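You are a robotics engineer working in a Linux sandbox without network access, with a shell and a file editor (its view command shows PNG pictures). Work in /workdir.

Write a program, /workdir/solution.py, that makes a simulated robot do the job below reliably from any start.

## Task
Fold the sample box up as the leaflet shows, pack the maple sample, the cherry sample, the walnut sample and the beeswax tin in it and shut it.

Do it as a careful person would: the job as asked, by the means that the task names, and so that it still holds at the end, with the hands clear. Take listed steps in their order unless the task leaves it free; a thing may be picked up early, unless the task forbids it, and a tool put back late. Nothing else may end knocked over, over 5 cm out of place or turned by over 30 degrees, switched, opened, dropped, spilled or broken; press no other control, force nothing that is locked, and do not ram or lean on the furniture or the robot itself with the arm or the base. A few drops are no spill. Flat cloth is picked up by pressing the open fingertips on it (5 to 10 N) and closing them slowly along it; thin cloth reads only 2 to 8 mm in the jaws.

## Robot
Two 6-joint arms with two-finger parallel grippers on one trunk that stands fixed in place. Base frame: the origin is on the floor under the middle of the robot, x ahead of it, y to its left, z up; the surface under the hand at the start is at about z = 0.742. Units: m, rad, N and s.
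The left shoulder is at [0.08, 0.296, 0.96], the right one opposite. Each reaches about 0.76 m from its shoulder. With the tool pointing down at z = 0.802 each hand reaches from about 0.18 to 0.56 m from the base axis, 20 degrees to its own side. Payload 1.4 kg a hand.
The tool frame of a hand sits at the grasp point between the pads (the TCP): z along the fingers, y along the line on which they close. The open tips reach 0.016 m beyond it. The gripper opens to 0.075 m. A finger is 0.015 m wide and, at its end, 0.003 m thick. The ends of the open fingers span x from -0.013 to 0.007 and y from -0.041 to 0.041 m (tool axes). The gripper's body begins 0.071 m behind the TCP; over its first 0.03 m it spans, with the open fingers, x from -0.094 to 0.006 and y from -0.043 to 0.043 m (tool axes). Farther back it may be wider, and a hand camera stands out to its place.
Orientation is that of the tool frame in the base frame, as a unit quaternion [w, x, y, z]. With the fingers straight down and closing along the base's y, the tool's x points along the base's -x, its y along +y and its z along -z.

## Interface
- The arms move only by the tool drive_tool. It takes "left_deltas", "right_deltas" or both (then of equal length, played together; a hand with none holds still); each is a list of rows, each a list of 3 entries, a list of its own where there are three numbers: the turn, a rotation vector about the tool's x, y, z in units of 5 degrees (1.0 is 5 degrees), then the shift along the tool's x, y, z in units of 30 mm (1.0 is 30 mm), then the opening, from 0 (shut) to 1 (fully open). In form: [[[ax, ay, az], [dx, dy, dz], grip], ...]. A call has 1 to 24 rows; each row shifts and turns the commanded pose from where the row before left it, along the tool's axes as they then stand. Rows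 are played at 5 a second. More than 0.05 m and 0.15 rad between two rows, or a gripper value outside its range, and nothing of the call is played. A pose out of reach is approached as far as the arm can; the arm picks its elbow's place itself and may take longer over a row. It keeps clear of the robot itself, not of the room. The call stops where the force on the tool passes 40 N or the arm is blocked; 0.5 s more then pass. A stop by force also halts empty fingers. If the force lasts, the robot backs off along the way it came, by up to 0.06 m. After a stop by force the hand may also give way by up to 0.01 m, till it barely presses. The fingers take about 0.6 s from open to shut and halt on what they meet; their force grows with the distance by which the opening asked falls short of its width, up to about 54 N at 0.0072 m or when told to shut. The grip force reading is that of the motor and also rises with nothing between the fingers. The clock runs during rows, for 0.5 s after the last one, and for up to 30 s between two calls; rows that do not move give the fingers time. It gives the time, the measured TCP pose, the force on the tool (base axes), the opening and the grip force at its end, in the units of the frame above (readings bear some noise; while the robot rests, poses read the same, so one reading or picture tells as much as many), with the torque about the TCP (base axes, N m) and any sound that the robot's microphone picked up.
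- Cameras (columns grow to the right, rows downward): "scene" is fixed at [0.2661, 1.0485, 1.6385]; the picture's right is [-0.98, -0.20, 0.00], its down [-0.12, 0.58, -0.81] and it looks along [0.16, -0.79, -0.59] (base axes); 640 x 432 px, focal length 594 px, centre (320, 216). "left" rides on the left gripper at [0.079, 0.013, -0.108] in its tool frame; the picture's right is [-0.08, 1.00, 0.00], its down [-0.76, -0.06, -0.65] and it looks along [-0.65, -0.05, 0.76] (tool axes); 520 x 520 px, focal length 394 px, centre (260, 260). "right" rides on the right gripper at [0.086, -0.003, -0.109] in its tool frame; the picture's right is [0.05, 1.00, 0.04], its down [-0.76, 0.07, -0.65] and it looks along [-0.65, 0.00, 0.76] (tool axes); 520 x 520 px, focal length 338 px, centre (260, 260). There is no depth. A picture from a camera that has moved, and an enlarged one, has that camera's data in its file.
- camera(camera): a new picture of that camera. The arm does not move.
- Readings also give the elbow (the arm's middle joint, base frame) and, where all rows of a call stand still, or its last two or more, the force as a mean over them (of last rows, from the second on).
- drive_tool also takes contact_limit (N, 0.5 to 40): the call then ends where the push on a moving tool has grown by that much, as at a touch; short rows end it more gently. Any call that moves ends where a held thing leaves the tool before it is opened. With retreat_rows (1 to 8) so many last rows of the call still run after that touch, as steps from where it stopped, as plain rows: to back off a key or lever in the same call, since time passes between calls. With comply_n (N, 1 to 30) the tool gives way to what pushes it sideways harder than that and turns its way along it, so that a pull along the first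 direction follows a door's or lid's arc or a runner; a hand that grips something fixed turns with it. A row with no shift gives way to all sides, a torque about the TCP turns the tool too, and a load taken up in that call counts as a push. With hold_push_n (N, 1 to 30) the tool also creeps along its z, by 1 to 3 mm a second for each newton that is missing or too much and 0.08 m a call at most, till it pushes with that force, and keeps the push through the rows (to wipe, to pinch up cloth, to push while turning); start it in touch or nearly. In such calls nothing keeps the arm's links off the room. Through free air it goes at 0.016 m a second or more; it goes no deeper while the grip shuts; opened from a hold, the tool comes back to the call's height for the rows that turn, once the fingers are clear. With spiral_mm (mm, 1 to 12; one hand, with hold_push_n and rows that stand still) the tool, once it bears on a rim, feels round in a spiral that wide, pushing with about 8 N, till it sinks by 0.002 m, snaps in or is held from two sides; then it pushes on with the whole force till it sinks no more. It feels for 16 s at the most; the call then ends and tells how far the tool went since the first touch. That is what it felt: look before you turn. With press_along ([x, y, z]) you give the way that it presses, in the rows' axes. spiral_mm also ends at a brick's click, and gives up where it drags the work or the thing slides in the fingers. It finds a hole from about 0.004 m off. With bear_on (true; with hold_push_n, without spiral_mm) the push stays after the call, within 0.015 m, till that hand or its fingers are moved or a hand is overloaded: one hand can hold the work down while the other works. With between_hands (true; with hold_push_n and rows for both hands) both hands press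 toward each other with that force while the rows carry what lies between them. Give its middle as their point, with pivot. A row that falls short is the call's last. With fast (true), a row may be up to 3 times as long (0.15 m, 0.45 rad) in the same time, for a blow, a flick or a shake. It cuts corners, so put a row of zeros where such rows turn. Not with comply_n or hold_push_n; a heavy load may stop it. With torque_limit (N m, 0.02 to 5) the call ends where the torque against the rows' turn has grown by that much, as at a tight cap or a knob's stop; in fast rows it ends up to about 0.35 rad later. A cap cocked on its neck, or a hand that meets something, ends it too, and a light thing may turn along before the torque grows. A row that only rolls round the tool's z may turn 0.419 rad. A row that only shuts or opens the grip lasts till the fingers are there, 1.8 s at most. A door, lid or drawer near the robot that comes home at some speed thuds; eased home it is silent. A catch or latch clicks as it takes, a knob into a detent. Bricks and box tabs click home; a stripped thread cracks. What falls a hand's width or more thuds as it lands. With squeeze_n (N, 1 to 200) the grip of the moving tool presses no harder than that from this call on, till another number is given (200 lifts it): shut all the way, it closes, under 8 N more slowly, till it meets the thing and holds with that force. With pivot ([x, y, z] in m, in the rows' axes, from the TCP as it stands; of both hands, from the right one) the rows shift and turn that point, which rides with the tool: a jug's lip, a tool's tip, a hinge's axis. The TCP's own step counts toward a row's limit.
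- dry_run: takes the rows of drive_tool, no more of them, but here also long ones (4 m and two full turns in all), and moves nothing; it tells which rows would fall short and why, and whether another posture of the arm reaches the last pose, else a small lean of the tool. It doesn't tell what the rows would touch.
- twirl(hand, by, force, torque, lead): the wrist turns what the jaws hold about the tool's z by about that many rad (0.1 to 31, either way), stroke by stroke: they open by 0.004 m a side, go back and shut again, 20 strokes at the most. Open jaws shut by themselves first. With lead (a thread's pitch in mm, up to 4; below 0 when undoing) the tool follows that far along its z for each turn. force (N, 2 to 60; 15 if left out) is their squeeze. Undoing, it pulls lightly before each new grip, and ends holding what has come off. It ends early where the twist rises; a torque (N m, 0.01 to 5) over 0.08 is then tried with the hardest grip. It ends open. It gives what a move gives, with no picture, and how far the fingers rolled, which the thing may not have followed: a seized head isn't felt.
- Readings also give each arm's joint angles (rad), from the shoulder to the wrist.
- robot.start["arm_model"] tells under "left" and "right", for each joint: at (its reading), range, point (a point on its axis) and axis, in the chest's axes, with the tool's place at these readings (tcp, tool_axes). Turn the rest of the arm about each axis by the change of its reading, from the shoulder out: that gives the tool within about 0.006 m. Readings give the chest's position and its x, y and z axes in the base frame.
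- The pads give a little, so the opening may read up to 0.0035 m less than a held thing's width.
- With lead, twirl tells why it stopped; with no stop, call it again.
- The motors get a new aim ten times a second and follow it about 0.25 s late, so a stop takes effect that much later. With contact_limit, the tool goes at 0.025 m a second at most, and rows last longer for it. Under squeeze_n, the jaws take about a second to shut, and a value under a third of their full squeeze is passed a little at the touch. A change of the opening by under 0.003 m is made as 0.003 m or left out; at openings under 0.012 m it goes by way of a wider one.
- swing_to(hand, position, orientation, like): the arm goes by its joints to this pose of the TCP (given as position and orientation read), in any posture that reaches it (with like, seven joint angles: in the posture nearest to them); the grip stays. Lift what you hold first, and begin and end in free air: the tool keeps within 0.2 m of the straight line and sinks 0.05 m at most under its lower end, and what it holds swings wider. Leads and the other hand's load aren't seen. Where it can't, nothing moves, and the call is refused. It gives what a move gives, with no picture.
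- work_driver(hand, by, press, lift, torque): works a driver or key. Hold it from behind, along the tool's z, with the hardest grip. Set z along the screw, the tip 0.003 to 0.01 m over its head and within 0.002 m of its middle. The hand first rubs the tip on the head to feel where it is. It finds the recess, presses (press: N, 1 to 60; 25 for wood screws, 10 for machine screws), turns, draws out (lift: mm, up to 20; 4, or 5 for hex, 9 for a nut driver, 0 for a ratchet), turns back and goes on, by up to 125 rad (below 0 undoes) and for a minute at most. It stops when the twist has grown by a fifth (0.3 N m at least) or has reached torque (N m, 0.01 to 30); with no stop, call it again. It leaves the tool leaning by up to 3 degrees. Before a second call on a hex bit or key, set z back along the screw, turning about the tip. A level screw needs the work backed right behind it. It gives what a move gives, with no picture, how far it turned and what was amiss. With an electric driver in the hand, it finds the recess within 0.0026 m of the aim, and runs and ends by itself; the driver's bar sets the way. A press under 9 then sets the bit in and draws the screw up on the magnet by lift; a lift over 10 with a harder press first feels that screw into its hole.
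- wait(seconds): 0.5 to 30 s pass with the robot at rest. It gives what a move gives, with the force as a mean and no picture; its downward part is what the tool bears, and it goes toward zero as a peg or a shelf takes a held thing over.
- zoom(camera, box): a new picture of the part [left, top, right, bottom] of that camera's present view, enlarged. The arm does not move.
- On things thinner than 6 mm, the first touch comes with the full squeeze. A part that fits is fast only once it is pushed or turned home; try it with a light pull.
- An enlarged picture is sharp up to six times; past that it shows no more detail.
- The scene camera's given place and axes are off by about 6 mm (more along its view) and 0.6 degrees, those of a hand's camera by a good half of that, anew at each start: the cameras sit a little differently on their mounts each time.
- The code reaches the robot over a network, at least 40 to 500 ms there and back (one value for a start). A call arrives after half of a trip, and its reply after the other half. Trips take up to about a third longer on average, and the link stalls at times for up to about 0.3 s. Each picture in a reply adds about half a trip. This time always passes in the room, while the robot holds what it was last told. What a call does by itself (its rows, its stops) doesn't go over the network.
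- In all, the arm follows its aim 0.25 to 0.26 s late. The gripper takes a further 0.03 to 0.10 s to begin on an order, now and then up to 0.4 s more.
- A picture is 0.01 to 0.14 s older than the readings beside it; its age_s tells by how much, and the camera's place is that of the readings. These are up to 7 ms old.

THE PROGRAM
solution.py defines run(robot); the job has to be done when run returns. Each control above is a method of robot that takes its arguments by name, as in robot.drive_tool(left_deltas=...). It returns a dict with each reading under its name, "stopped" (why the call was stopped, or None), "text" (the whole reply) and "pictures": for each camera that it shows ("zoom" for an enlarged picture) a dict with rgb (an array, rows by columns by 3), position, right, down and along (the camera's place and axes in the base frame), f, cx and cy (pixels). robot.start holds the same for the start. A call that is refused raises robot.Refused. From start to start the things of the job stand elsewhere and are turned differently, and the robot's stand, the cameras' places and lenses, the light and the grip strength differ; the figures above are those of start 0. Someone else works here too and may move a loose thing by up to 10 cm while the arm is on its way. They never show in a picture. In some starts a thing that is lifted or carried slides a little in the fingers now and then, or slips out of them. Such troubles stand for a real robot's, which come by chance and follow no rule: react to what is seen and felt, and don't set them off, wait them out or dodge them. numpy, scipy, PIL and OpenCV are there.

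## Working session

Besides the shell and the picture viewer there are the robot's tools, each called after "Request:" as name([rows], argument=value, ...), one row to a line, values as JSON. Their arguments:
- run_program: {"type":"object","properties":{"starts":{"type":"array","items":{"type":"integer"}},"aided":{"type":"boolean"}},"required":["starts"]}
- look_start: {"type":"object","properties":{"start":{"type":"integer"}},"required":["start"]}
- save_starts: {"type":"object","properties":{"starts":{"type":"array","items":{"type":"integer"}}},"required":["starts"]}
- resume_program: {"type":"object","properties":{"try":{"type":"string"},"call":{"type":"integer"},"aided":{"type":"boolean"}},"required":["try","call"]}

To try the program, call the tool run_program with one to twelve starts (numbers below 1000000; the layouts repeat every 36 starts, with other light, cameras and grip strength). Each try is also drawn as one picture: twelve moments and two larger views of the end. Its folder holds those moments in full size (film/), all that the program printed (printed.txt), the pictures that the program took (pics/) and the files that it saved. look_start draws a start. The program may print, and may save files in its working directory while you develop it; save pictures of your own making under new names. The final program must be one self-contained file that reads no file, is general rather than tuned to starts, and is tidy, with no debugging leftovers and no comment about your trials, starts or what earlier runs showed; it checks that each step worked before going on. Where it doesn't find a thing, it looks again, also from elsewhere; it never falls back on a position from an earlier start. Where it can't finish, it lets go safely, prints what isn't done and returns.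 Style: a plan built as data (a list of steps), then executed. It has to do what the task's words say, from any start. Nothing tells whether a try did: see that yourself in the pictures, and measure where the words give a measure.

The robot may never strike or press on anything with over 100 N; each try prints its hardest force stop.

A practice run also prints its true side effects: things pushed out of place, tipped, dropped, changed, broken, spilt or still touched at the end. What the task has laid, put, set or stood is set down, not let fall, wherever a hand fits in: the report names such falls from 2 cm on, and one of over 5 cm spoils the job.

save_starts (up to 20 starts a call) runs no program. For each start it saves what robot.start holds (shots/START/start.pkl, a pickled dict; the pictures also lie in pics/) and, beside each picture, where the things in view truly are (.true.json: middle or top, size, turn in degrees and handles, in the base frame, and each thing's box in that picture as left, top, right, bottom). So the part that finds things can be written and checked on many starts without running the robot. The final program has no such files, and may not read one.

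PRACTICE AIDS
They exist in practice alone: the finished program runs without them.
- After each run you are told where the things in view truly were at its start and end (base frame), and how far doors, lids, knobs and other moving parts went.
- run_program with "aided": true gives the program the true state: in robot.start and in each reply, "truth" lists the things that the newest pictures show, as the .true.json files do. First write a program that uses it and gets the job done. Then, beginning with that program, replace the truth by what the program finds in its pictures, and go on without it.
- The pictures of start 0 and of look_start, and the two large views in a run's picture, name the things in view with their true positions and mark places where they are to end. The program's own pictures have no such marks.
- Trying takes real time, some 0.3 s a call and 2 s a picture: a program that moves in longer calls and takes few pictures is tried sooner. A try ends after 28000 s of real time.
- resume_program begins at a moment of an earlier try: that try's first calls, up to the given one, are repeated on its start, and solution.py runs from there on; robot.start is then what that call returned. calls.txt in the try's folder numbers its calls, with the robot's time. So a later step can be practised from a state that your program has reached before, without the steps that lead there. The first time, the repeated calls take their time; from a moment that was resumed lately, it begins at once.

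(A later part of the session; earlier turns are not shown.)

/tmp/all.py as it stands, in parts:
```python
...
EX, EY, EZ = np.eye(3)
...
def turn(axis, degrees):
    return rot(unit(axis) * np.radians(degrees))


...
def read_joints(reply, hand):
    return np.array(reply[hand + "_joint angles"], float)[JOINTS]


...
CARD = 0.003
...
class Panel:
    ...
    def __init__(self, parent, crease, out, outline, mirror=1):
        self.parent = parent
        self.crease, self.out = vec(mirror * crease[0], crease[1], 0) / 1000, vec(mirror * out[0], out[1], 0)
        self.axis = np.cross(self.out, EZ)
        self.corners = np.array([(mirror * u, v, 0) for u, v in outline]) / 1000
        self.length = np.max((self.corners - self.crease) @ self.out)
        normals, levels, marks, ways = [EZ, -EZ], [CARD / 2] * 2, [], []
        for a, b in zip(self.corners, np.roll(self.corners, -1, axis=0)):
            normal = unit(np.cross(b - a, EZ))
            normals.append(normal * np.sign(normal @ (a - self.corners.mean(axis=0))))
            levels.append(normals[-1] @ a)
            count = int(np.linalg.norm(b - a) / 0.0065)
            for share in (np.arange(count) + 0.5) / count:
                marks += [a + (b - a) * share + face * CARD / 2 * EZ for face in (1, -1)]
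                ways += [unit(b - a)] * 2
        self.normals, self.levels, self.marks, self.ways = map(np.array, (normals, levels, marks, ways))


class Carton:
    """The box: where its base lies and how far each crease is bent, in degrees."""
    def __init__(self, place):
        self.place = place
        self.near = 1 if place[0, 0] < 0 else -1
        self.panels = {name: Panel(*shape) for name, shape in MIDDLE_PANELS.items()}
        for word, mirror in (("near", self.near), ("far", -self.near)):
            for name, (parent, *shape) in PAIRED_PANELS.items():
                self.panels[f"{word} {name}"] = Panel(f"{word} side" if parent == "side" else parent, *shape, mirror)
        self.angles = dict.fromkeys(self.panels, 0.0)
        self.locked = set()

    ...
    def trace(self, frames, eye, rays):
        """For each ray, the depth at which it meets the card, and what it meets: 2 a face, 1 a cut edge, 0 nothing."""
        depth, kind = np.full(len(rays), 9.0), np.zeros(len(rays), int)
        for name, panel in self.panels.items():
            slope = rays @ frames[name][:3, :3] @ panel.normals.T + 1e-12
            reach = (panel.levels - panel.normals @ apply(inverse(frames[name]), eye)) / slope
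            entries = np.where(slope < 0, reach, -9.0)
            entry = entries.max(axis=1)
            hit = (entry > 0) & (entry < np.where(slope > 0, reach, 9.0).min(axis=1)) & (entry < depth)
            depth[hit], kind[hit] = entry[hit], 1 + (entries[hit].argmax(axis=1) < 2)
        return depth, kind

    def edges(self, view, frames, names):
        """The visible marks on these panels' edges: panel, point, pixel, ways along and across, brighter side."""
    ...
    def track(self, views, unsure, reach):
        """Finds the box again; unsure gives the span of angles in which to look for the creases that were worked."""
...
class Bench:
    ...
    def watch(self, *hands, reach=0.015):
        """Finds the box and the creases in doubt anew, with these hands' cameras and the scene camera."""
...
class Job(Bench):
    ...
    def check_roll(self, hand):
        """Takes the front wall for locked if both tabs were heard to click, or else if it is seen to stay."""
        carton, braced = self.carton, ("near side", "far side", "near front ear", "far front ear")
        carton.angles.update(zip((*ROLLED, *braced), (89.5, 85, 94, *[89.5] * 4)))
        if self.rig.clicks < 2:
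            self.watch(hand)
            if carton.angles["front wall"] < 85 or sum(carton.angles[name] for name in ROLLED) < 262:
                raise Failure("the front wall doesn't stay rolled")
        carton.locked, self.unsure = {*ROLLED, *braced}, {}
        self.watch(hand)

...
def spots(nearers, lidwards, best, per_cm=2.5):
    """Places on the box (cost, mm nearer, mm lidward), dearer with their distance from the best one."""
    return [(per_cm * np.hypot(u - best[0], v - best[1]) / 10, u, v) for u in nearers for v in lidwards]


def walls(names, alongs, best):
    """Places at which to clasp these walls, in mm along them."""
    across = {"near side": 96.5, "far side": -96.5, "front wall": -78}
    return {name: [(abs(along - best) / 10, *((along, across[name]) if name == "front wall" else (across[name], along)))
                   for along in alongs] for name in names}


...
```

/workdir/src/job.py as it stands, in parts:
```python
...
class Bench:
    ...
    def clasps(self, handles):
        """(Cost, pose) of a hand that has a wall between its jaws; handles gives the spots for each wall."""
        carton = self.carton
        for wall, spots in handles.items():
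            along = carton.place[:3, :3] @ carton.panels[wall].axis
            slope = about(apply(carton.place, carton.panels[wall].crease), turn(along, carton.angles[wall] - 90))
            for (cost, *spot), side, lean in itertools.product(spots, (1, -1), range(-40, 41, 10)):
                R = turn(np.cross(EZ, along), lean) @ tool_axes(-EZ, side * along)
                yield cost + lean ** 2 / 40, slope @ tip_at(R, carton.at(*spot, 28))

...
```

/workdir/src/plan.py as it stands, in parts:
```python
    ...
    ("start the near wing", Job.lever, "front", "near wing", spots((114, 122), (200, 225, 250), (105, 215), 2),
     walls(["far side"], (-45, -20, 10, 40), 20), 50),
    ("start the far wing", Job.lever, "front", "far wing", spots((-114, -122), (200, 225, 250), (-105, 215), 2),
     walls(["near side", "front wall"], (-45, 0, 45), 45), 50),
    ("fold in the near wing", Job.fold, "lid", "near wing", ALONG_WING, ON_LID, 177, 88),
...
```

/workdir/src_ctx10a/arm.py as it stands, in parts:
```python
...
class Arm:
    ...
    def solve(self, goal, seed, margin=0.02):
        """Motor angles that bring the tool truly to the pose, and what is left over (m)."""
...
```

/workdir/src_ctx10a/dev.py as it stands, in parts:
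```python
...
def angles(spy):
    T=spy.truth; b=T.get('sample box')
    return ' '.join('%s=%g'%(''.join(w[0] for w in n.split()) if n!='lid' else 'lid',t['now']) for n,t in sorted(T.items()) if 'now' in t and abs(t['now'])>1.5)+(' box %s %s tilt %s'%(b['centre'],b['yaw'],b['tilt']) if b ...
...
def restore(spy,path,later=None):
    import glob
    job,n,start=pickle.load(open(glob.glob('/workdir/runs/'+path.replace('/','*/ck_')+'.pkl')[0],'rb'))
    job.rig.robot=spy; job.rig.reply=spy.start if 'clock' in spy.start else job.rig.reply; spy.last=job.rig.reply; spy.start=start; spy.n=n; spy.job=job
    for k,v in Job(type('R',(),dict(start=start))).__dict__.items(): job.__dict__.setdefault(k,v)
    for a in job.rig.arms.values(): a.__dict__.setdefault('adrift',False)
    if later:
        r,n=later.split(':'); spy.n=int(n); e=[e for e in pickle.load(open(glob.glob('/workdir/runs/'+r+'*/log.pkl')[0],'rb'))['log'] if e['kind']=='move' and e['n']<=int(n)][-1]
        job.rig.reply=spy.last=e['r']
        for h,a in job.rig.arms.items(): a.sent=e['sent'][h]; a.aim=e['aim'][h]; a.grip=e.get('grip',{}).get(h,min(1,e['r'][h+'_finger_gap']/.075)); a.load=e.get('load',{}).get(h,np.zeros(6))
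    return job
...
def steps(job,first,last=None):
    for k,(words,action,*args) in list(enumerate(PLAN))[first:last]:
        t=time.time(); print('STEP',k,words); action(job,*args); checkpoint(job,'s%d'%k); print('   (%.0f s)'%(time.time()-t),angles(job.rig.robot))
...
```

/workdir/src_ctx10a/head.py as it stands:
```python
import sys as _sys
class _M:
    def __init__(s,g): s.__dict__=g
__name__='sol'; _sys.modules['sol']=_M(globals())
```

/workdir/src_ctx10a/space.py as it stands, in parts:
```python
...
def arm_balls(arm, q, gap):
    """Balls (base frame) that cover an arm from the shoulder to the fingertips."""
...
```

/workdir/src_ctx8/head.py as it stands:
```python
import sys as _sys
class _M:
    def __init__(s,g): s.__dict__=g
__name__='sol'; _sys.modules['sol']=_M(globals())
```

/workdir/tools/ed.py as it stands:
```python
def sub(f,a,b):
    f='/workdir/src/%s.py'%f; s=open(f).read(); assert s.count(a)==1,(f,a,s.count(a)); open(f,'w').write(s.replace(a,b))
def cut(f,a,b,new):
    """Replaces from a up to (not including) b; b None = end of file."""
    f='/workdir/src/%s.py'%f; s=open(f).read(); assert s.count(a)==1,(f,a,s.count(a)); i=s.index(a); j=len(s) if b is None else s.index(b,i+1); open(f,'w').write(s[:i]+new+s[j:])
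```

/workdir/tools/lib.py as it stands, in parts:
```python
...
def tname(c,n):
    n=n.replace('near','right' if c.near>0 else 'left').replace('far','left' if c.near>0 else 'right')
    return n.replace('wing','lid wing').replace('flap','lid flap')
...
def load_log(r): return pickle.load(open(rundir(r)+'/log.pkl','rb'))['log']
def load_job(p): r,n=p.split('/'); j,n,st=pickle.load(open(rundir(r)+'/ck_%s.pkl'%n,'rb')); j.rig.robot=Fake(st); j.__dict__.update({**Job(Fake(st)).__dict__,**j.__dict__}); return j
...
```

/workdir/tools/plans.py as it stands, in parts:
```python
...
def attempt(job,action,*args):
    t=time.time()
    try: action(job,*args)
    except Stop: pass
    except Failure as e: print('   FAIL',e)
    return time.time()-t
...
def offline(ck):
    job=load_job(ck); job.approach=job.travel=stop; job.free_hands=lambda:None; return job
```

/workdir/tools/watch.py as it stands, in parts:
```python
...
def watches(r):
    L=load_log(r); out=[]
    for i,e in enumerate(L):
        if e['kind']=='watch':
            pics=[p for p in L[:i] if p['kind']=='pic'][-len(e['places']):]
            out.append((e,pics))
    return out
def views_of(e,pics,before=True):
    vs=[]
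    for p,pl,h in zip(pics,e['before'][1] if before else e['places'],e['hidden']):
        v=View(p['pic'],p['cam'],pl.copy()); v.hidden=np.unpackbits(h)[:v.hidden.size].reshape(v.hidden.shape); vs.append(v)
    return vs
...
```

```bash
cd /workdir && cat tools/edges.py | head -30; python3 -c "
import pickle
E=pickle.load(open('tools/edges.pkl','rb'))
import numpy as np
np.set_printoptions(precision=3,suppress=True)
print(type(E))
for k,v in (E.items() if isinstance(E,dict) else enumerate(E)): print(k,np.round(np.array(v,float).ravel(),3),end=' | ')
"
```

```text
exec(open('/workdir/tools/lib.py').read())
from PIL import Image, ImageDraw
xs=np.arange(0.1,1.0,0.004); ys=np.arange(-0.7,0.7,0.004)
X,Y=np.meshgrid(xs,ys,indexing='ij')
tiles=[]; out={}
for s in range(36):
    st=start_of(s); T=truth_of(s); b=T['sample box']; z=b['foot_top_z'][0]
    B=pose(turn(EZ,b['yaw']),b['centre']); G=np.stack([X,Y,np.full_like(X,z)],-1)
    pts,nr=outline_samples(); ring=apply(B,pts+nr*0.02)
    tot=np.zeros(X.shape,bool); front=np.zeros(X.shape,bool)
    for c in ('scene','left','right'):
        v=View(st['pictures'][c],c)
        if c!='scene': v.hidden=hand_outline(v,inverse(read_pose(st,c))@v.place,0.075)
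        px=v.pixels(ring); col=sample(v.smooth,px); w=sample(v.warmth,px); ok=v.shows(px)&(w<-0.04)
        if ok.sum()<5: continue
        ch=lambda c:(c+5)/(c+5).sum(-1,keepdims=True)
        ref=np.median(ch(col[ok]),0); px=v.pixels(G); img=sample(v.smooth,px)
        m=(np.linalg.norm(ch(img)-ref,axis=-1)<0.55*np.linalg.norm(ref-1/3))&v.shows(px)
        m=cv2.morphologyEx(m.astype(np.uint8),cv2.MORPH_OPEN,np.ones((3,3)))>0
        tot|=m
        if c=='scene': base=img.copy()
    inside=np.zeros(X.shape,np.uint8); o=apply(B,np.c_[OUTLINE,0*OUTLINE[:,0]]); cv2.fillPoly(inside,[np.int32(np.c_[(o[:,1]+.7)/.004,(o[:,0]-.1)/.004])],1)
    n,lab=cv2.connectedComponents((tot|(cv2.dilate(inside,np.ones((5,5)))>0)).astype(np.uint8)); tot&=lab==lab[inside>0][0]
    first=np.array([(ys[j],xs[np.argmax(tot[:,j])]) for j in range(len(ys)) if tot[:,j].any()])
    best=max(((np.sum(np.abs(first[:,1]-k*first[:,0]-c)<0.005),k,c) for k in np.arange(-.4,.4,.01) for c in np.arange(.11,.45,.002)))
    out[s]=best[1:]
    near=o[np.argmin(o[:,0]-best[1]*o[:,1])]
    print(s,'edge x@0 %.3f slope %.0f n=%d'%(best[2],np.degrees(np.arctan(best[1])),best[0]),'box',b['centre'][:2],b['yaw'],end=' | ' if s%2==0 else '\n')
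    base[tot]=base[tot]*.5+(0,110,0); base[inside>0]=(200,150,80)
    im=Image.fromarray(np.uint8(np.clip(base,0,255))[::-1,::-1]); d=ImageDraw.Draw(im); P=lambda x,y:((.7-y)/.004,(1-x)/.004)
<class 'dict'>
0 [0.07  0.344] | 1 [-0.05   0.234] | 2 [0.07 0.24] | 3 [-0.01   0.252] | 4 [-0.01   0.214] | 5 [0.07  0.212] | 6 [-0.13   0.218] | 7 [-0.1    0.294] | 8 [0.07  0.242] | 9 [-0.12   0.276] | 10 [0.03  0.198] | 11 [0.08 0.21] | 12 [0.    0.288] | 13 [-0.08   0.236] | 14 [0.11  0.204] | 15 [-0.12   0.242] | 16 [0.07  0.244] | 17 [0.1   0.308] | 18 [0.04  0.258] | 19 [0.07  0.212] | 20 [-0.02  0.25] | 21 [-0.03   0.252] | 22 [0.1   0.254] | 23 [0.02  0.198] | 24 [-0.05   0.202] | 25 [0.05  0.284] | 26 [0.    0.188] | 27 [-0.11  0.26] | 28 [-0.02   0.248] | 29 [-0.17   0.296] | 30 [-0.07   0.228] | 31 [0.05 0.24] | 32 [-0.07  0.21] | 33 [-0.1    0.262] | 34 [0.   0.28] | 35 [-0.1   0.18] | 
```

```bash
cd /workdir && python3 - <<'EOF'
exec(open('tools/ed.py').read())
sub('job','itertools.product(spots, (1, -1), range(-40, 41, 10)):\n                R = turn(np.cross(EZ, along), lean)','itertools.product(spots, (1, -1), range(-50, 51, 10)):\n                R = turn(np.cross(EZ, along), lean)')
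EOF
cat > /tmp/t1.py <<'EOF'
_name='x'
exec(open('/workdir/tools/plans.py').read())
P=spots((-114, -122), (200, 225, 250), (-105, 215), 2)
for x in (0.395,0.42,0.44):
 for W in [walls(["near side"], (-45,0,40), 20),walls(["front wall"], (-30,0,30,60), 20)]:
  for lags in [(0,),(0.15,)]:
    job=offline('100/s18'); job.carton.place[0,3]=x
    print(x,list(W),lags); attempt(job, Job.lever, "front", "far wing", P, W, 42, lags)
P=spots((114, 122), (200, 225, 250), (105, 215), 2)
for x in (0.42,0.455):
 for W in [walls(["far side"], (-45,0,40), 20),walls(["front wall"], (-60,-30,0,30), -30)]:
    job=offline('100/s17'); job.carton.place[0,3]=x
    print(x,list(W)); attempt(job, Job.lever, "front", "near wing", P, W, 46, (0,))
EOF
python3 /tmp/t1.py | grep -v hold
```

```text
0.395 ['near side'] (0,)
   work cost 64 room 1.00 at (98 0 28) lean 50 z (-4 77) q (37 12 136 -5 50 -44) q3>66  0
0.395 ['near side'] (0.15,)
   work cost 51 room 1.00 at (98 -0 28) lean 40 z (-4 64) q (41 13 129 8 60 -44) q3>61  0.15
0.395 ['front wall'] (0,)
   work cost 51 room 0.83 at (30 -78 28) lean 40 z (-64 1) q (42 12 130 4 113 33) q3>60  0
0.395 ['front wall'] (0.15,)
   work cost 44 room 1.00 at (30 -78 28) lean 30 z (-50 1) q (39 16 120 18 106 33) q3>51  0.15
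0.42 ['near side'] (0,)
   work cost 78 room 1.00 at (98 -0 28) lean 50 z (-4 77) q (34 16 131 -1 49 -47) q3>52  0
0.42 ['near side'] (0.15,)
   work cost 70 room 1.00 at (98 -0 28) lean 50 z (-4 77) q (34 16 131 -1 49 -47) q3>64  0.15
0.42 ['front wall'] (0,)
   work cost 67 room 0.67 at (60 -78 28) lean 40 z (-64 1) q (43 11 131 4 113 34) q3>55  0
0.42 ['front wall'] (0.15,)
   work cost 57 room 0.83 at (30 -78 28) lean 40 z (-64 1) q (40 16 126 4 111 31) q3>60  0.15
0.44 ['near side'] (0,)
   FAIL the hands have no room to work together
0.44 ['near side'] (0.15,)
   work cost 83 room 1.00 at (98 -0 28) lean 50 z (-4 77) q (32 19 126 2 48 -49) q3>53  0.15
0.44 ['front wall'] (0,)
   work cost 78 room 0.73 at (30 -78 28) lean 50 z (-77 1) q (40 17 132 -13 116 27) q3>60  0
0.44 ['front wall'] (0.15,)
   work cost 69 room 0.67 at (60 -78 28) lean 40 z (-64 1) q (40 14 128 4 112 31) q3>58  0.15
0.42 ['far side']
   work cost 35 room 1.00 at (-98 0 28) lean 20 z (4 34) q (23 64 44 67 69 112) q3>44  0
0.42 ['front wall']
   work cost 3 room 1.00 at (-0 -78 28) lean 0 z (-0 1) q (28 49 66 65 88 26) q3>66  0
0.455 ['far side']
   work cost 102 room 0.96 at (-98 0 28) lean 50 z (2 77) q (20 70 33 57 41 -62) q3>33  0
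0.455 ['front wall']
   work cost 6 room 1.00 at (-0 -78 28) lean 10 z (-17 1) q (28 46 70 55 93 26) q3>70  0
```

```bash
cd /workdir && python3 - <<'EOF'
exec(open('tools/ed.py').read())
sub('plan','''     walls(["far side"], (-45, -20, 10, 40), 20), 50),''','''     walls(["far side", "front wall"], (-30, 0, 30), 0), 46, [0]),''')
sub('plan','''     walls(["near side", "front wall"], (-45, 0, 45), 45), 50),''','''     walls(["near side", "front wall"], (0, 30, 60), 20), 43, [0]),''')
EOF
cat > exp/c2.py <<'EOF'


def main(spy):
  job=restore(spy,'100/s18'); steps(job,19,24)
EOF
cat > o2 <<'EOF'
#!/bin/bash
./out ${1:-100} 250 | grep -v "^    *~\|^    [a-z].*(.*)$" | sed -E 's/(fw|iw|lfe|rfe|ls|rs|wt)=(7[89]|8[0-9]|9[0-9])[.0-9]* //g' | cut -c1-${2:-170}
EOF
chmod +x o2; ./mk c2
```

```text
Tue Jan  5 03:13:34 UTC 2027
```

Request:
resume_program(try="100_start39", call=457, aided=true)

```text
start 39: the program ran to its end; ended at 1347 s after 55 calls; force stops 0; side effects: sample box lid is still touched; picture: runs/101_start39/film.png
truly, at the start (base frame, m): sample box middle [0.487, -0.193, 0.746], turned 19.0 degrees; maple sample middle [0.481, 0.333, 0.754], turned 123.0 degrees; sample box inside top [0.486, -0.191, 0.748], turned 19.0 degrees; cherry sample middle [0.578, 0.221, 0.754], turned -177.0 degrees; walnut sample middle [0.741, 0.145, 0.754], turned -32.0 degrees; beeswax tin middle [0.567, -0.548, 0.755], turned 15.0 degrees; sample box left side middle [0.371, -0.233, 0.746], turned to 0.0 degrees (shut 90.0, open 0.0); sample box left front ear middle [0.406, -0.335, 0.746], turned to -0.0 degrees (shut 90.0, open 0.0); sample box left back ear middle [0.336, -0.132, 0.746], turned to 0.0 degrees (shut 90.0, open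 0.0); sample box front wall middle [0.522, -0.295, 0.746], turned to -0.0 degrees (shut 90.0, open 0.0); sample box back wall middle [0.452, -0.092, 0.746], turned to -0.0 degrees (shut 90.0, open 0.0); sample box wall top middle [0.531, -0.322, 0.746], turned to -0.0 degrees (shut 90.0, open 0.0); sample box left lid wing middle [0.312, -0.029, 0.746], turned to 0.0 degrees (shut 90.0, open 0.0); sample box inner wall middle [0.54, -0.349, 0.746], turned to -0.0 degrees (shut 90.0, open 0.0); sample box lid middle [0.418, 0.005, 0.746], turned to 0.0 degrees (shut 90.0, open 0.0); sample box right side middle [0.602, -0.153, 0.746], turned to 0.0 degrees (shut 90.0, open 0.0)
truly, at the end (base frame, m): sample box middle [0.405, -0.007, 0.746], turned 4.0 degrees; maple sample middle [0.336, 0.431, 0.754], turned -180.0 degrees; cherry sample middle [0.346, 0.501, 0.754], turned 180.0 degrees; walnut sample middle [0.474, 0.433, 0.754], turned 1.0 degrees; beeswax tin middle [0.322, -0.375, 0.755], turned 16.0 degrees; sample box lid middle [0.391, 0.202, 0.746], turned to 0.0 degrees (shut 90.0, open 0.0); sample box back wall middle [0.398, 0.1, 0.746], turned to -0.0 degrees (shut 90.0, open 0.0); sample box lid flap middle [0.385, 0.299, 0.753], turned to 16.9 degrees (shut 90.0, open 0.0); sample box left lid wing middle [0.303, 0.2, 0.766], turned to 100.5 degrees (shut 90.0, open 0.0); sample box left back ear middle [0.331, 0.072, 0.773], turned to 78.9 degrees (shut 90.0, open 0.0); sample box right lid wing middle [0.487, 0.212, 0.766], turned to 78.4 degrees (shut 90.0, open 0.0); sample box right side middle [0.502, 0.0, 0.772], turned to 89.0 degrees (shut 90.0, open 0.0); sample box inner wall middle [0.41, -0.081, 0.773], turned to 98.5 degrees (shut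 90.0, open 0.0); sample box wall top middle [0.41, -0.085, 0.798], turned to 80.6 degrees (shut 90.0, open 0.0)
truly, parts that move: sample box left side turns from 90 (shut) to 0 (open) degrees: 0 at the start, 0 to 91.1 on the way, 88.7 at the end; sample box left front ear turns from 90 (shut) to 0 (open) degrees: -0 at the start, -0 to 89.9 on the way, 89.6 at the end; sample box left back ear turns from 90 (shut) to 0 (open) degrees: 0 at the start, -22.1 to 148.3 on the way, 78.9 at the end; sample box front wall turns from 90 (shut) to 0 (open) degrees: -0 at the start, -0 to 89.6 on the way, 89.5 at the end; sample box back wall turns from 90 (shut) to 0 (open) degrees: -0 at the start, -11.8 to 8.8 on the way, -0 at the end; sample box wall top turns from 90 (shut) to 0 (open) degrees: -0 at the start, -0 to 81.2 on the way, 80.6 at the end; sample box left lid wing turns from 90 (shut) to 0 (open) degrees: 0 at the start, 0 to 172 on the way, 100.5 at the end; sample box inner wall turns from 90 (shut) to 0 (open) degrees: -0 at the start, -0 to 99.4 on the way, 98.5 at the end

    raise Halt("an arm has fallen short of its way")
sol.Halt: an arm has fallen short of its way
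```

```bash
cd /workdir && ./o2
```

```text
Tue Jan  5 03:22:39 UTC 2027
/workdir/runs/101_start39
STEP 19 start the far wing
   work cost 49 room 1.00 at (30 -78 28) lean 40 z (-64 1) q (42 12 130 4 113 33) q3>56  0
   hold cost 4 room 1.00 at (-114 225 2) lean 0 z (-0 0) q (13 53 71 53 89 -45) q3>67 apart 155 total 53 
    lag 0
  [462] watch wt=85(80.8)[40/75] iw=94(98.3)[9/43] fit 309/438 moved [ 3. -8.] 0.3 err [-4. -6.  3.] tilt 0
     r aim [ 23.3 -78.2  48.8] is [ 21.4 -72.8  49.8] F [ 2.9 -0.3 -2.1] push [ 0.8 -0.6  2. ] g8.9
10 bw=-2 lid=1.7 lf=16.9 rbe=77.8 rlw=9.4 box [0.405, -0.002, 0.764] 4.0 tilt 10
     r aim [ 13.1 -78.2  68.1] is [ 10.7 -73.   68.7] F [ 3.1  0.6 -1. ] push [ 1.  -0.9  2.3] g8.9
20 bw=-2.4 lid=1.7 lf=16.9 rbe=77.8 rlw=19 box [0.41, -0.002, 0.78] 4.0 tilt 19
     r aim [ -0.4 -78.2  85.3] is [ -3.4 -73.1  86.4] F [ 5.2 -0.8 -2.8] push [ 0.8 -0.6  1.7] g8.9
30 bw=-2.2 lf=16.9 rbe=77.8 rlw=28.7 box [0.418, -0.002, 0.795] 4.0 tilt 29
     r aim [-16.6 -78.2  99.9] is [-18.3 -73.1 100.9] F [10.4 -1.9 -3.2] push [ 0.7 -0.6  1.7] g8.9
40 bw=-2.2 lf=16.9 rbe=77.8 rlw=38.5 box [0.427, -0.001, 0.808] 4.0 tilt 39
  [469] lever: bw=-2.2 lf=16.9 rbe=77.8 rlw=41.5 box [0.431, -0.001, 0.812] 4.0 tilt 42
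  [476] watch wt=85(80.6)[64/95] iw=94(98.5)[5/48] fwing=17(18.1)[64/64] fit 450/599 moved [1. 1.] 0.4 err [-5.  0.  3.] tilt 0
CHECKPOINT s19 call 476 clock 1208.0
   (59 s) lf=16.9 rbe=77.8 rlw=18.1 box [0.405, -0.007, 0.746] 4.0 tilt 0
STEP 20 fold in the near wing
   work cost 7 room 1.00 at (108 252 0) lean 10 z (-0 -17) q (-4 -6 146 37 79 87) q3>137  
   hold cost 52 room 1.00 at (-39 158 4) lean 30 z (-34 37) q (47 58 64 27 87 43) q3>60 apart 31 total 63 
  [483] watch wt=85(80.6)[20/30] iw=94(98.5)[10/20] fit 257/297 moved [1. 1.] -0.2 err [-5.  1.  3.] tilt 0
    60 l aim [114.9 252.   23.4] is [118.1 249.3  23.9] F [-0.2  1.2 -4.9] push [-4.2  1.1  1.9] g43.4
  [495] peak: lbe=78.9 llw=172 lf=16.9 rbe=77.7 rlw=18.1 box [0.405, -0.007, 0.746] 4.0 tilt 0
  [498] watch wt=85(80.6)[20/30] iw=94(98.5)[10/20] nwing=99(100.5)[46/46] fit 262/296 moved [0. 1.] -0.1 err [-4.  2.  3.] tilt 0
CHECKPOINT s20 call 498 clock 1281.1
   (89 s) lbe=78.9 llw=100.5 lf=16.9 rbe=77.7 rlw=18.1 box [0.405, -0.007, 0.746] 4.0 tilt 0
STEP 21 fold in the far wing
   work cost 5 room 1.00 at (-108 235 -1) lean 10 z (-0 -17) q (-2 40 84 52 79 89) q3>84  
   hold cost 37 room 1.00 at (33 160 3) lean 20 z (-21 27) q (60 57 63 39 90 -41) q3>59 apart 27 total 51 
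  [505] watch iw=94(98.5)[9/21] fit 217/268 moved [-3. -0.] -0.0 err [-7.  2.  3.] tilt 0
    60 l aim [-114.4  235.    23.4] is [-117.   233.2   24.4] F [-4.1  0.4 -1.4] push [4.8 0.7 1.3] g42.2
   [512] left hand out of reach, approached as far as the arm can: row 8 (row 8: the arm would meet the other arm; short by 0.005 m and 0.017 rad)
Traceback (most recent call last):
  File "solution.py", line 2315, in run
  File "solution.py", line 2356, in main
  File "solution.py", line 2349, in steps
  File "solution.py", line 1907, in fold
  File "solution.py", line 1885, in sweep
  File "solution.py", line 605, in move
  File "solution.py", line 553, in play
sol.Halt: an arm has fallen short of its way
```

```bash
cd /workdir && cat tools/watch.py | head -20; python3 tools/watch.py 101 462
```

```text
# python3 tools/watch.py RUN N[,N..] : overlay of the tracked model on the pictures of a watch
exec(open('/workdir/tools/lib.py').read())
def watches(r):
    L=load_log(r); out=[]
    for i,e in enumerate(L):
        if e['kind']=='watch':
            pics=[p for p in L[:i] if p['kind']=='pic'][-len(e['places']):]
            out.append((e,pics))
    return out
def views_of(e,pics,before=True):
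    vs=[]
    for p,pl,h in zip(pics,e['before'][1] if before else e['places'],e['hidden']):
        v=View(p['pic'],p['cam'],pl.copy()); v.hidden=np.unpackbits(h)[:v.hidden.size].reshape(v.hidden.shape); vs.append(v)
    return vs
if _name=='__main__' and len(sys.argv)>2 and sys.argv[0].endswith('watch.py'):
    ims=[]
    for e,pics in watches(sys.argv[1]):
        if str(e['n']) in sys.argv[2].split(','):
            ims+=[overlay(e['after'],v,620/v.size[0],str(e['n'])) for v in views_of(e,pics,False)]
    montage(ims,2)
```

View /tmp/m.png

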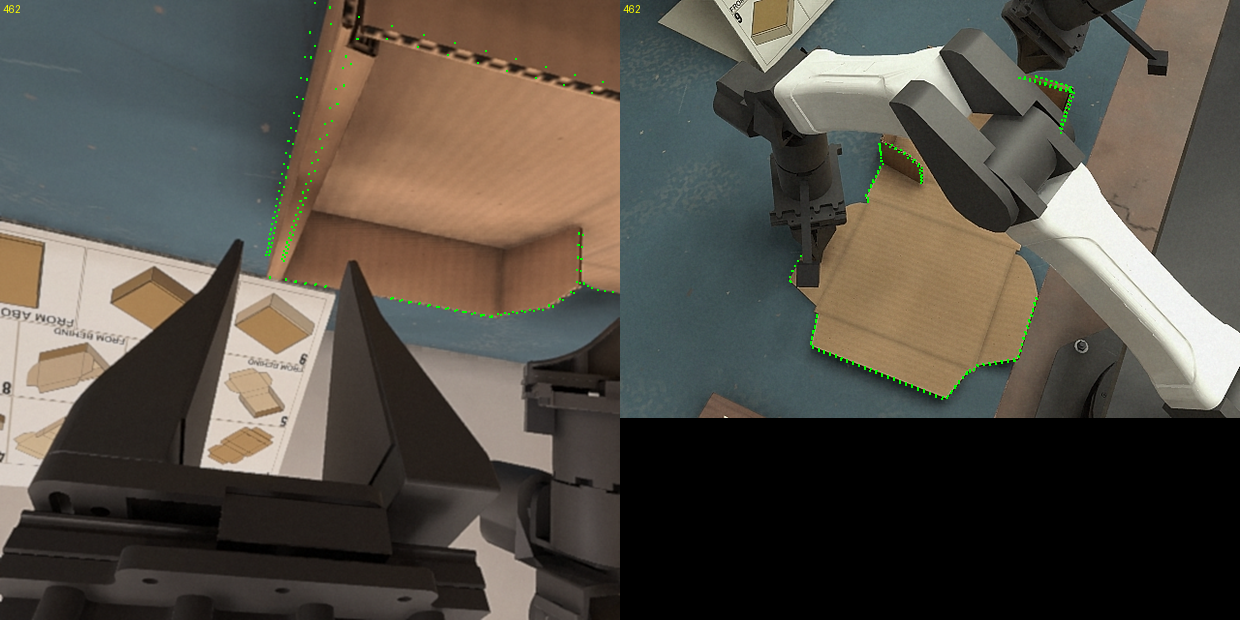

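```bash
cd /workdir && cat tools/wstat.py; sed -n 1,75p src/see.py
```

```text
exec(open('/workdir/tools/watch.py').read())
for r in sys.argv[1:]:
    out=[]
    for e,pics in watches(r):
        c=e['after']; p=c.at(0,0,0)
        s=[]
        for a,b in zip(e['before'][1],e['places']):
            d=apply(inverse(b),p)-apply(inverse(a),p); ray=unit(apply(inverse(b),p)); s.append(1000*np.linalg.norm(np.cross(d,ray)))
        out.append('%d:%s'%(e['n'],'/'.join('%.0f'%x for x in s)))
    print(r,' '.join(out))


# ---------------------------------------------------------------- pictures

def camera_pose(picture):
    axes = np.array([picture["right"], picture["down"], picture["along"]], float).T
    return pose(Rotation.from_matrix(axes).as_matrix(), picture["position"])


def nudged(T, step):
    """The pose shifted and turned in its own axes."""
    return T @ pose(rot(step[3:6]), step[:3])


def sample(image, pixels):
    """Values of an image at places (column, row); the border repeats outside."""
    flat = np.asarray(pixels, np.float32).reshape(-1, pixels.shape[-2] if pixels.ndim > 2 else 1, 2)
    values = cv2.remap(image, flat[..., 0], flat[..., 1], cv2.INTER_CUBIC, borderMode=cv2.BORDER_REPLICATE)
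    return values.reshape(pixels.shape[:-1] + image.shape[2:])


USUAL_TINT = (-0.14, 0.24)


class View:
    """A picture with the place it was taken from."""

    def __init__(self, picture, camera, place=None, tint=USUAL_TINT):
        self.camera = camera
        self.rgb = np.asarray(picture["rgb"], np.float32)
        self.f = picture["f"]
        self.centre = vec(picture["cx"] - 0.5, picture["cy"] - 0.5)
        self.size = vec(*self.rgb.shape[1::-1])
        self.given = camera_pose(picture)
        self.place = self.given if place is None else place
        self.smooth = cv2.GaussianBlur(self.rgb, (0, 0), 0.7)
        red, blue = self.smooth[..., 0], self.smooth[..., 2]
        self.red = np.ascontiguousarray(red)
        self.brown = np.maximum(red - 0.5 * blue, 0)
        self.hidden = np.zeros(red.shape, np.uint8)
        self.balance(tint)

    def balance(self, tint):
        """Reckons the pixels' warmth, given that of the table and of the card in this camera."""
        red, blue = self.smooth[..., 0], self.smooth[..., 2]
        share = ((red - blue) / (red + blue + 20) - tint[0]) / (tint[1] - tint[0])
        self.warmth = (USUAL_TINT[0] + share * (USUAL_TINT[1] - USUAL_TINT[0])).astype(np.float32)

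    def without_picture(self):
        bare = copy.copy(self)
        bare.rgb = bare.smooth = bare.red = bare.brown = bare.warmth = bare.hidden = None
        return bare

    def pixels(self, points, place=None):
        local = apply(inverse(self.place if place is None else place), points)
        return local[..., :2] / np.maximum(local[..., 2:], 1e-3) * self.f + self.centre

    def shows(self, pixels):
        """Whether these places are in the picture and not behind the robot."""
        within = np.all((pixels > 2) & (pixels < self.size - 3), axis=-1)
        at = np.clip(np.round(pixels), 0, self.size - 1).astype(int)
        return within & (self.hidden[at[..., 1], at[..., 0]] == 0)

    def hide(self, balls):
        """Marks what these balls (x, y, z, radius) cover."""
        depths = apply(inverse(self.place), balls[:, :3])[:, 2]
        for pixel, depth, radius in zip(self.pixels(balls[:, :3]), depths, balls[:, 3]):
            slant = np.linalg.norm(self.rays(pixel))
            if depth > radius and slant < 2:
                cv2.circle(self.hidden, np.round(pixel).astype(int), int(self.f * radius / depth * slant) + 3, 1, -1)

    def hide_solids(self, solids, margin, place=None):
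        """Marks what these convex solids, given by their corners, cover, and so many pixels around."""
        for corners in solids:
            hull = np.clip(cv2.convexHull(self.pixels(corners, place).astype(np.float32)), -5000, 5000).astype(np.int32)
```

```bash
cd /workdir && cat > tools/retrack.py <<'EOF'
# re-runs the tracker on logged watches: python3 tools/retrack.py RUN[:first-last] ...
exec(open('/workdir/tools/watch.py').read())
for r in sys.argv[1:]:
    r,_,span=r.partition(':'); lo,hi=map(int,span.split('-')) if span else (0,9999)
    out=[]
    for e,pics in watches(r):
        if not lo<=e['n']<=hi: continue
        old=e['before'][0]; c=Carton(old.place); c.angles=dict(old.angles); c.locked=getattr(old,'locked',set())
        if c.locked: c.angles.update({'wall top':81,'inner wall':98.5})
        vs=views_of(e,pics); tally=c.track(vs,e['unsure'],e['reach']); T=e['truth']; b=T.get('sample box')
        bad=['%s=%.0f(%.0f)'%(n,a,T[tname(c,n)]['now']) for n,a in c.angles.items() if 'now' in T.get(tname(c,n),{}) and abs(T[tname(c,n)]['now']-a)>4]
        out.append('%d:%s %d%% %s'%(e['n'],((c.place[:2,3]-b['centre'][:2])*1000).round().astype(int) if b else '',100*np.divide(*sum(tally.values())),' '.join(bad)))
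    print(r,'| '.join(out))
EOF
time python3 tools/retrack.py 100 101
python3 - <<'EOF'
exec(open('tools/ed.py').read())
sub('carton','''        normals, levels, marks, ways = [EZ, -EZ], [CARD / 2] * 2, [], []
''','''        normals, levels, marks, ways, self.beside = [EZ, -EZ], [CARD / 2] * 2, [], [], []
''')
sub('carton','''            levels.append(normals[-1] @ a)
''','''            levels.append(normals[-1] @ a)
            self.beside.append((a + b) / 2 + 0.0003 * normals[-1])
''')
sub('carton','''        self.angles = dict.fromkeys(self.panels, 0.0)
''','''        for panel in self.panels.values():
            joined = [any(np.all(other.normals @ point < other.levels) for other in self.panels.values()) for point in panel.beside]
            panel.kinds = 1 + np.array([True, True, *joined])
        self.angles = dict.fromkeys(self.panels, 0.0)
''')
sub('carton','1 + (entries[hit].argmax(axis=1) < 2)','panel.kinds[entries[hit].argmax(axis=1)]')
sub('carton','2 a face, 1 a cut edge','2 a face or crease, 1 a cut edge')
sub('fold','(89.5, 85, 94, *[89.5] * 4)','(89.5, 81, 98.5, *[89.5] * 4)')
sub('dev',"    for a in job.rig.arms.values(): a.__dict__.setdefault('adrift',False)\n","    for a in job.rig.arms.values(): a.__dict__.setdefault('adrift',False)\n    if job.carton: job.carton.panels=Carton(job.carton.place).panels\n    if job.carton and job.carton.locked: job.carton.angles.update({'wall top':81,'inner wall':98.5})\n")
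EOF
python3 tools/retrack.py 100 101; grep -n "def load_job" -A6 tools/lib.py
```

```text
100 374:[-6  1] 74% | 386:[-7  0] 69% | 390:[-7  2] 70% | 395:[-7 -2] 76% | 401:[-8  1] 85% | 405:[-5  1] 75% | 410:[-8  2] 84% | 416:[-6  0] 80% | 423:[-4  0] 83% | 437:[-6  0] 83% | 443:[-6  1] 78% | 457:[-7  1] 82% | 462:[-3 -5] 64% | 476:[-4 -2] 70% 
101 462:[-4 -6] 71% | 476:[-6  0] 72% | 483:[-5  1] 86% | 498:[-4  2] 88% | 505:[-7  2] 78% 
100 374:[-6 -1] 87% | 386:[-7  0] 82% | 390:[-7  2] 79% | 395:[-7 -2] 82% | 401:[-7  1] 93% | 405:[-6 -1] 90% | 410:[-8  1] 90% | 416:[-5 -1] 85% | 423:[-4  0] 89% | 437:[-6  0] 88% | 443:[-6  0] 90% | 457:[-7  1] 92% | 462:[-4 -1] 79% | 476:[-5  0] 84% 
101 462:[-4 -1] 86% | 476:[-6  0] 89% | 483:[-5  1] 93% | 498:[-5  2] 95% | 505:[-7  1] 88% 
44:def load_job(p): r,n=p.split('/'); j,n,st=pickle.load(open(rundir(r)+'/ck_%s.pkl'%n,'rb')); j.rig.robot=Fake(st); j.__dict__.update({**Job(Fake(st)).__dict__,**j.__dict__}); return j
45-def mm(job,p): return (apply(inverse(job.carton.place),p)*1000*(job.carton.near,1,1)).round(1)
46-def dirn(job,f): return (job.carton.place[:3,:3].T@f*(job.carton.near,1,1)).round(1)
47-def explain(job,hand,poses,gap=0.0,but=(),avoid=(),fingers=6):
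48-    arm=job.rig.arms[hand]; ps=job.postures(hand,poses)
49-    if ps is None: return 'out of reach'
50-    B=[arm_balls(arm,q,gap) for q in ps]; names=['table']+[n for n in job.carton.panels if n not in but]+list(job.items)
real	0m9.741s
user	0m14.801s
sys	0m0.320s
```

```bash
cd /workdir && sed -i "s/j.__dict__.update({\*\*Job(Fake(st)).__dict__,\*\*j.__dict__}); return j/j.__dict__.update({**Job(Fake(st)).__dict__,**j.__dict__}); j.carton and j.carton.__dict__.update(panels=Carton(j.carton.place).panels); return j/" tools/lib.py && cat src/space.py src/arm.py && cat > /tmp/t2.py <<'EOF'
exec(open('/workdir/tools/lib.py').read())
job=load_job('101/s20'); L=[e for e in load_log('101') if e['kind']=='move' and e['n']>=503]
for e in L:
    B={};R={}
    for h,a in job.rig.arms.items():
        q=read_joints(e['r'],h); qc=a.chain.solve(e['sent'][h],q)[0]
        B[h]=arm_balls(a,qc,e['r'][h+'_finger_gap']); R[h]=arm_balls(a,q,e['r'][h+'_finger_gap'])
    def cl(A,C):
        D=np.linalg.norm(A[:,None,:3]-C[None,:,:3],axis=2)-A[:,None,3]-C[None,:,3]; i,j=np.unravel_index(D.argmin(),D.shape); return '%.0f (%d,%d)'%(D.min()*1000,i,j)
    print(e['n'],'cmd',cl(B['left'],B['right']),'real',cl(R['left'],R['right']),'mixed',cl(B['left'],R['right']),e['load']['left'][:3],e['box'][-60:-35])
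EOF
python3 /tmp/t2.py
```

```text
# ---------------------------------------------------------------- free space

def hand_balls(gap, camera):
    """Balls (x, y, z, radius in the tool frame) that cover a hand and its camera."""
    half = gap / 2
    finger = [(-0.001, 0.0015, 0.012, 0.005), (-0.004, 0.002, 0.002, 0.009), (-0.008, 0.004, -0.014, 0.014),
              (-0.019, 0.004, -0.017, 0.012), (-0.008, 0.008, -0.034, 0.015), (-0.034, 0.008, -0.038, 0.016),
              (-0.008, 0.013, -0.062, 0.019), (-0.033, 0.013, -0.060, 0.018), (-0.058, 0.013, -0.063, 0.018),
              (-0.082, 0.013, -0.070, 0.018)]
    balls = [(x, side * (half + y), z, r) for x, y, z, r in finger for side in (1, -1)]
    balls += [(x, y, -0.085, 0.026) for x in (-0.013, -0.044, -0.075) for y in (-0.026, 0.026)]
    balls += [(-0.044, 0, -0.115, 0.036), (-0.044, 0, -0.15, 0.036), (-0.044, 0, -0.185, 0.04), (-0.085, 0, -0.11, 0.02)]
    rod = vec(-0.02, 0, -0.125)
    balls += [(*(rod + (camera - rod) * share), 0.011) for share in (0.2, 0.4, 0.6, 0.8)]
    return np.array(balls + [(*(camera + vec(0.008, 0, -0.01)), 0.021)])


def arm_balls(arm, q, gap):
    """Balls (base frame) that cover an arm from the shoulder to the fingertips."""
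    T, points, axes = arm.frames(q)
    hand = np.vstack([hand_balls(gap, arm.mount[:3, 3]), arm.held])
    hand[:, :3] = apply(T, hand[:, :3])
    forearm = points[2] + rot(-axes[2] * 1.33) @ unit(points[3] - points[2]) * 0.06
    links = [(*(a + (b - a) * share), radius) for a, b, count, radius in
             ((points[1], points[2], 6, 0.046), (forearm, points[3], 7, 0.041), (points[3], points[4], 3, 0.042))
             for share in np.linspace(0, 1, count)]
    return np.vstack([hand, links[1:]])


class Block:
    """An obstacle: a cuboid given by its pose and its extent in that frame."""

    def __init__(self, place, low, high):
        self.into = inverse(place)
        self.middle, self.half = (vec(*high) + low) / 2, (vec(*high) - low) / 2

    def clearance(self, balls):
        beyond = np.abs(apply(self.into, balls[:, :3]) - self.middle) - self.half
        return np.min(np.linalg.norm(np.maximum(beyond, 0), axis=1) + np.minimum(beyond.max(axis=1), 0) - balls[:, 3])


class Balls:
    """An obstacle made of balls."""

    def __init__(self, balls):
        self.balls = balls

    def clearance(self, balls):
        return np.min(cdist(balls[:, :3], self.balls[:, :3]) - balls[:, 3:] - self.balls[:, 3])


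def floor(level):
    """The obstacle that fills everything ahead of the robot up to a level."""
    return Block(np.eye(4), (0.1, -2, 0), (2, 2, level))


TRUNK = [Block(np.eye(4), (-0.2, -0.41, 0.798), (0.16, 0.41, 0.86)),
         Block(np.eye(4), (-0.12, -0.06, 0.0), (0.03, 0.06, 1.6))]


def find_way(arm, goal, gap, obstacles, wish=0.025):
    """Motor angles to pass through from the arm's aim to a goal, clear of the obstacles; None if there's no way."""
    def room(q):
        balls = arm_balls(arm, q, gap)
        return min(obstacle.clearance(balls) for obstacle in obstacles)

    start = arm.aim
    ends = [(q, min(wish, room(q) - 0.002)) for q in (start, goal)]

    def free(q):
        return room(q) > min([wish] + [least + 0.04 * np.abs(q - end).max() for end, least in ends])

    def straight(a, b):
        shares = np.linspace(0, 1, 2 + int(np.abs(b - a) @ vec(1, 1, 1, 0.6, 0.5, 0.35) / 0.05))[1:]
        return all(free(a + (b - a) * share) for share in random.permutation(shares))

    random = np.random.default_rng(0)
    if straight(start, goal):
        return [goal]
    trees = [[(start, None)], [(goal, None)]]
    for attempt in range(1500):
        tree, other = trees[attempt % 2], trees[1 - attempt % 2]
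        spread = min(1.0, 0.2 + attempt / 150) * vec(0.5, 0.6, 0.6, 0.7, 0.6, 0.7)
        aim = start + (goal - start) * random.uniform() + random.normal(size=6) * spread - vec(0, 0.2, 0, 0, 0, 0)
        near = min(tree, key=lambda node: np.abs(node[0] - aim).sum())
        q = near[0] + (aim - near[0]) * random.choice([0.25, 0.5, 1.0])
        q = np.clip(q, arm.chain.low + SAFE_FROM_LOW, arm.chain.high - SAFE_FROM_HIGH)
        if not straight(near[0], q):
            continue
        tree.append((q, near))
        for link in (other[0], min(other, key=lambda node: np.abs(node[0] - q).sum())):
            if straight(q, link[0]):
                halves = []
                for node in (tree[-1], link)[::1 - 2 * (attempt % 2)]:
                    halves.append([])
                    while node:
                        halves[-1].append(node[0])
                        node = node[1]
                stops, way = halves[0][::-1] + halves[1], []
                while len(stops) > 1:
                    stops = stops[next(k for k in range(len(stops) - 1, 0, -1) if k == 1 or straight(stops[0], stops[k])):]
                    way.append(stops[0])
                return way
    return None


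SAFE_FROM_LOW = vec(0.1, 0.3, 0.35, 0.1, 0.3, 0.05)
SAFE_FROM_HIGH = vec(0.1, 0.1, 0.3, 0.06, 0.3, 0.05)


# ---------------------------------------------------------------- arms

# Kinds of error between an arm's readings and its true place: slots and usual size.
OFFSET, GAIN, SAG, PLAY, FOOT, MOUNT, LENGTH = (slice(6 * k, 6 * k + 6) for k in range(7))
ERROR_SPREAD = np.concatenate([
    np.radians([1.0, 1.0, 1.0, 2.5, 2.5, 2.5]),
    [0.006] * 6,
    np.radians([0.01, 0.08, 0.08, 0.3, 0.3, 0.01]),
    np.radians([0.05, 0.01, 0.01, 0.08, 0.08, 0.08]),
    [0.005] * 3, np.radians([1.0, 1.2, 0.3]),
    [0.003] * 3, np.radians([0.4] * 3),
    [0.003] * 6])
ERROR_USUAL = np.zeros(len(ERROR_SPREAD))
ERROR_USUAL[SAG] = np.radians([0, 0.05, 0.05, 0.25, 0.25, 0])
ERROR_USUAL[PLAY] = np.radians([0.13, 0, 0, 0.12, 0.12, 0.05])
LINK_WEIGHTS = vec(0, 14, 10, 4.5, 4, 7)
CARRIES = np.triu(np.ones((6, 6)))
STIFFNESS = vec(80, 80, 80, 10, 10, 10)
FLEX = np.radians([0.05, 0.05, 0.05, 0.25, 0.25, 0.25])
FRICTION = vec(0.4, 0.6, 0.6, 0.06, 0.06, 0.06)
DEAD_BAND = 0.004


class Arm:
    """One arm: where its tool truly is for given motor angles, and the reverse."""

    def __init__(self, start, hand):
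        self.hand = hand
        self.side = 1 if hand == "left" else -1
        self.chain = Chain(start, hand)
        self.errors = ERROR_USUAL.copy()
        self.mount = inverse(read_pose(start, hand)) @ camera_pose(start["pictures"][hand])
        self.sent = read_pose(start, hand)
        self.aim = self.chain.solve(self.sent, read_joints(start, hand))[0]
        self.grip = min(1.0, start[hand + "_finger_gap"] / 0.0745)
        self.load, self.drift = np.zeros(6), np.zeros(6)
        self.held = np.zeros((0, 4))
        self.adrift = False

    def restart(self, q):
        """Takes these motor angles for the command, after the robot has set it by itself."""
        self.aim, self.sent, self.load, self.adrift = q, self.chain.forward(q), np.zeros(6), True

    def frames(self, q, errors=None, swing=0.0):
        """True pose of the tool, true joint points and axes."""
        e = self.errors if errors is None else errors
        T, points, axes = self.chain.frames(q)
        middles = (points + np.vstack([points[1:], apply(T, (-0.04, 0, -0.05))])) / 2
        lever = CARRIES @ (middles * LINK_WEIGHTS[:, None]) - points * (CARRIES @ LINK_WEIGHTS)[:, None]
        load = lever[:, 0] * axes[:, 1] - lever[:, 1] * axes[:, 0]
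        lean = np.tanh(load / 0.05)
        lean[0] = -swing
        bent = q + e[OFFSET] + e[GAIN] * (q - vec(0.5, 0.6, 1.4, 1, 1.5, 0)) + e[SAG] * load + e[PLAY] * lean
        T, points, axes = self.chain.frames(bent)
        T[:3, 3] += e[LENGTH] @ np.diff(np.vstack([points, T[:3, 3]]), axis=0)
        foot = about(points[0], rot(e[FOOT][3:]))
        foot[:3, 3] += e[FOOT][:3]
        return foot @ T, apply(foot, points), axes @ foot[:3, :3].T

    def tool(self, q):
        return self.frames(q)[0]

    def beyond(self, q, load):
        """The motor angles to ask for so that the soft joints stay at q while the tool exerts a load."""
        return q + self.chain.jacobian(q)[1].T @ load * (1 / STIFFNESS + FLEX)

    def short_of(self, q):
        """The motor angles that would give the same pose as these without the present load."""
        return q - self.chain.jacobian(q)[1].T @ self.load * FLEX

    def camera_on_tool(self, errors=None):
        e = (self.errors if errors is None else errors)[MOUNT]
        return self.mount @ pose(rot(e[3:]), e[:3])

    def solve(self, goal, seed, margin=0.02):
        """Motor angles that bring the tool truly to the pose, and what is left over (m)."""
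        q, miss = np.array(seed, float), 0.0
        for _ in range(4):
            before = q
            q, miss = self.chain.solve(goal @ inverse(self.tool(q)) @ self.chain.forward(q), q, margin)
            if np.abs(q - before).max() < 4e-3:
                break
        return q, miss
503 cmd 141 (4,49) real 99 (21,49) mixed 100 (12,24) [0. 0. 0.] be=77.7 rlw=18.1 rs=89 bo
506 cmd 111 (12,49) real 78 (12,24) mixed 75 (12,24) [0. 0. 0.] be=77.7 rlw=18.1 rs=89 bo
507 cmd 91 (12,49) real 69 (12,24) mixed 47 (12,24) [-4.08 -0.26  0.72] be=77.7 rlw=54.7 rs=89 bo
508 cmd 90 (8,49) real 68 (12,24) mixed 45 (12,24) [-3.89 -0.24  0.69] be=77.7 rlw=62.5 rs=89 bo
509 cmd 85 (8,49) real 63 (12,24) mixed 40 (12,24) [-4.73 -0.3   0.83] be=77.7 rlw=73.6 rs=89 bo
510 cmd 80 (8,49) real 57 (12,24) mixed 35 (12,24) [-5.   -0.31  0.46] be=77.7 rlw=88.7 rs=89 bo
511 cmd 64 (8,49) real 38 (12,24) mixed 19 (12,24) [-7.14 -0.45 -1.2 ] e=77.7 rlw=139.7 rs=89 bo
512 cmd 10 (34,49) real 23 (21,24) mixed -10 (34,22) [ -1.18  -0.07 -22.57] be=77.7 rlw=78.4 rs=89 bo
```

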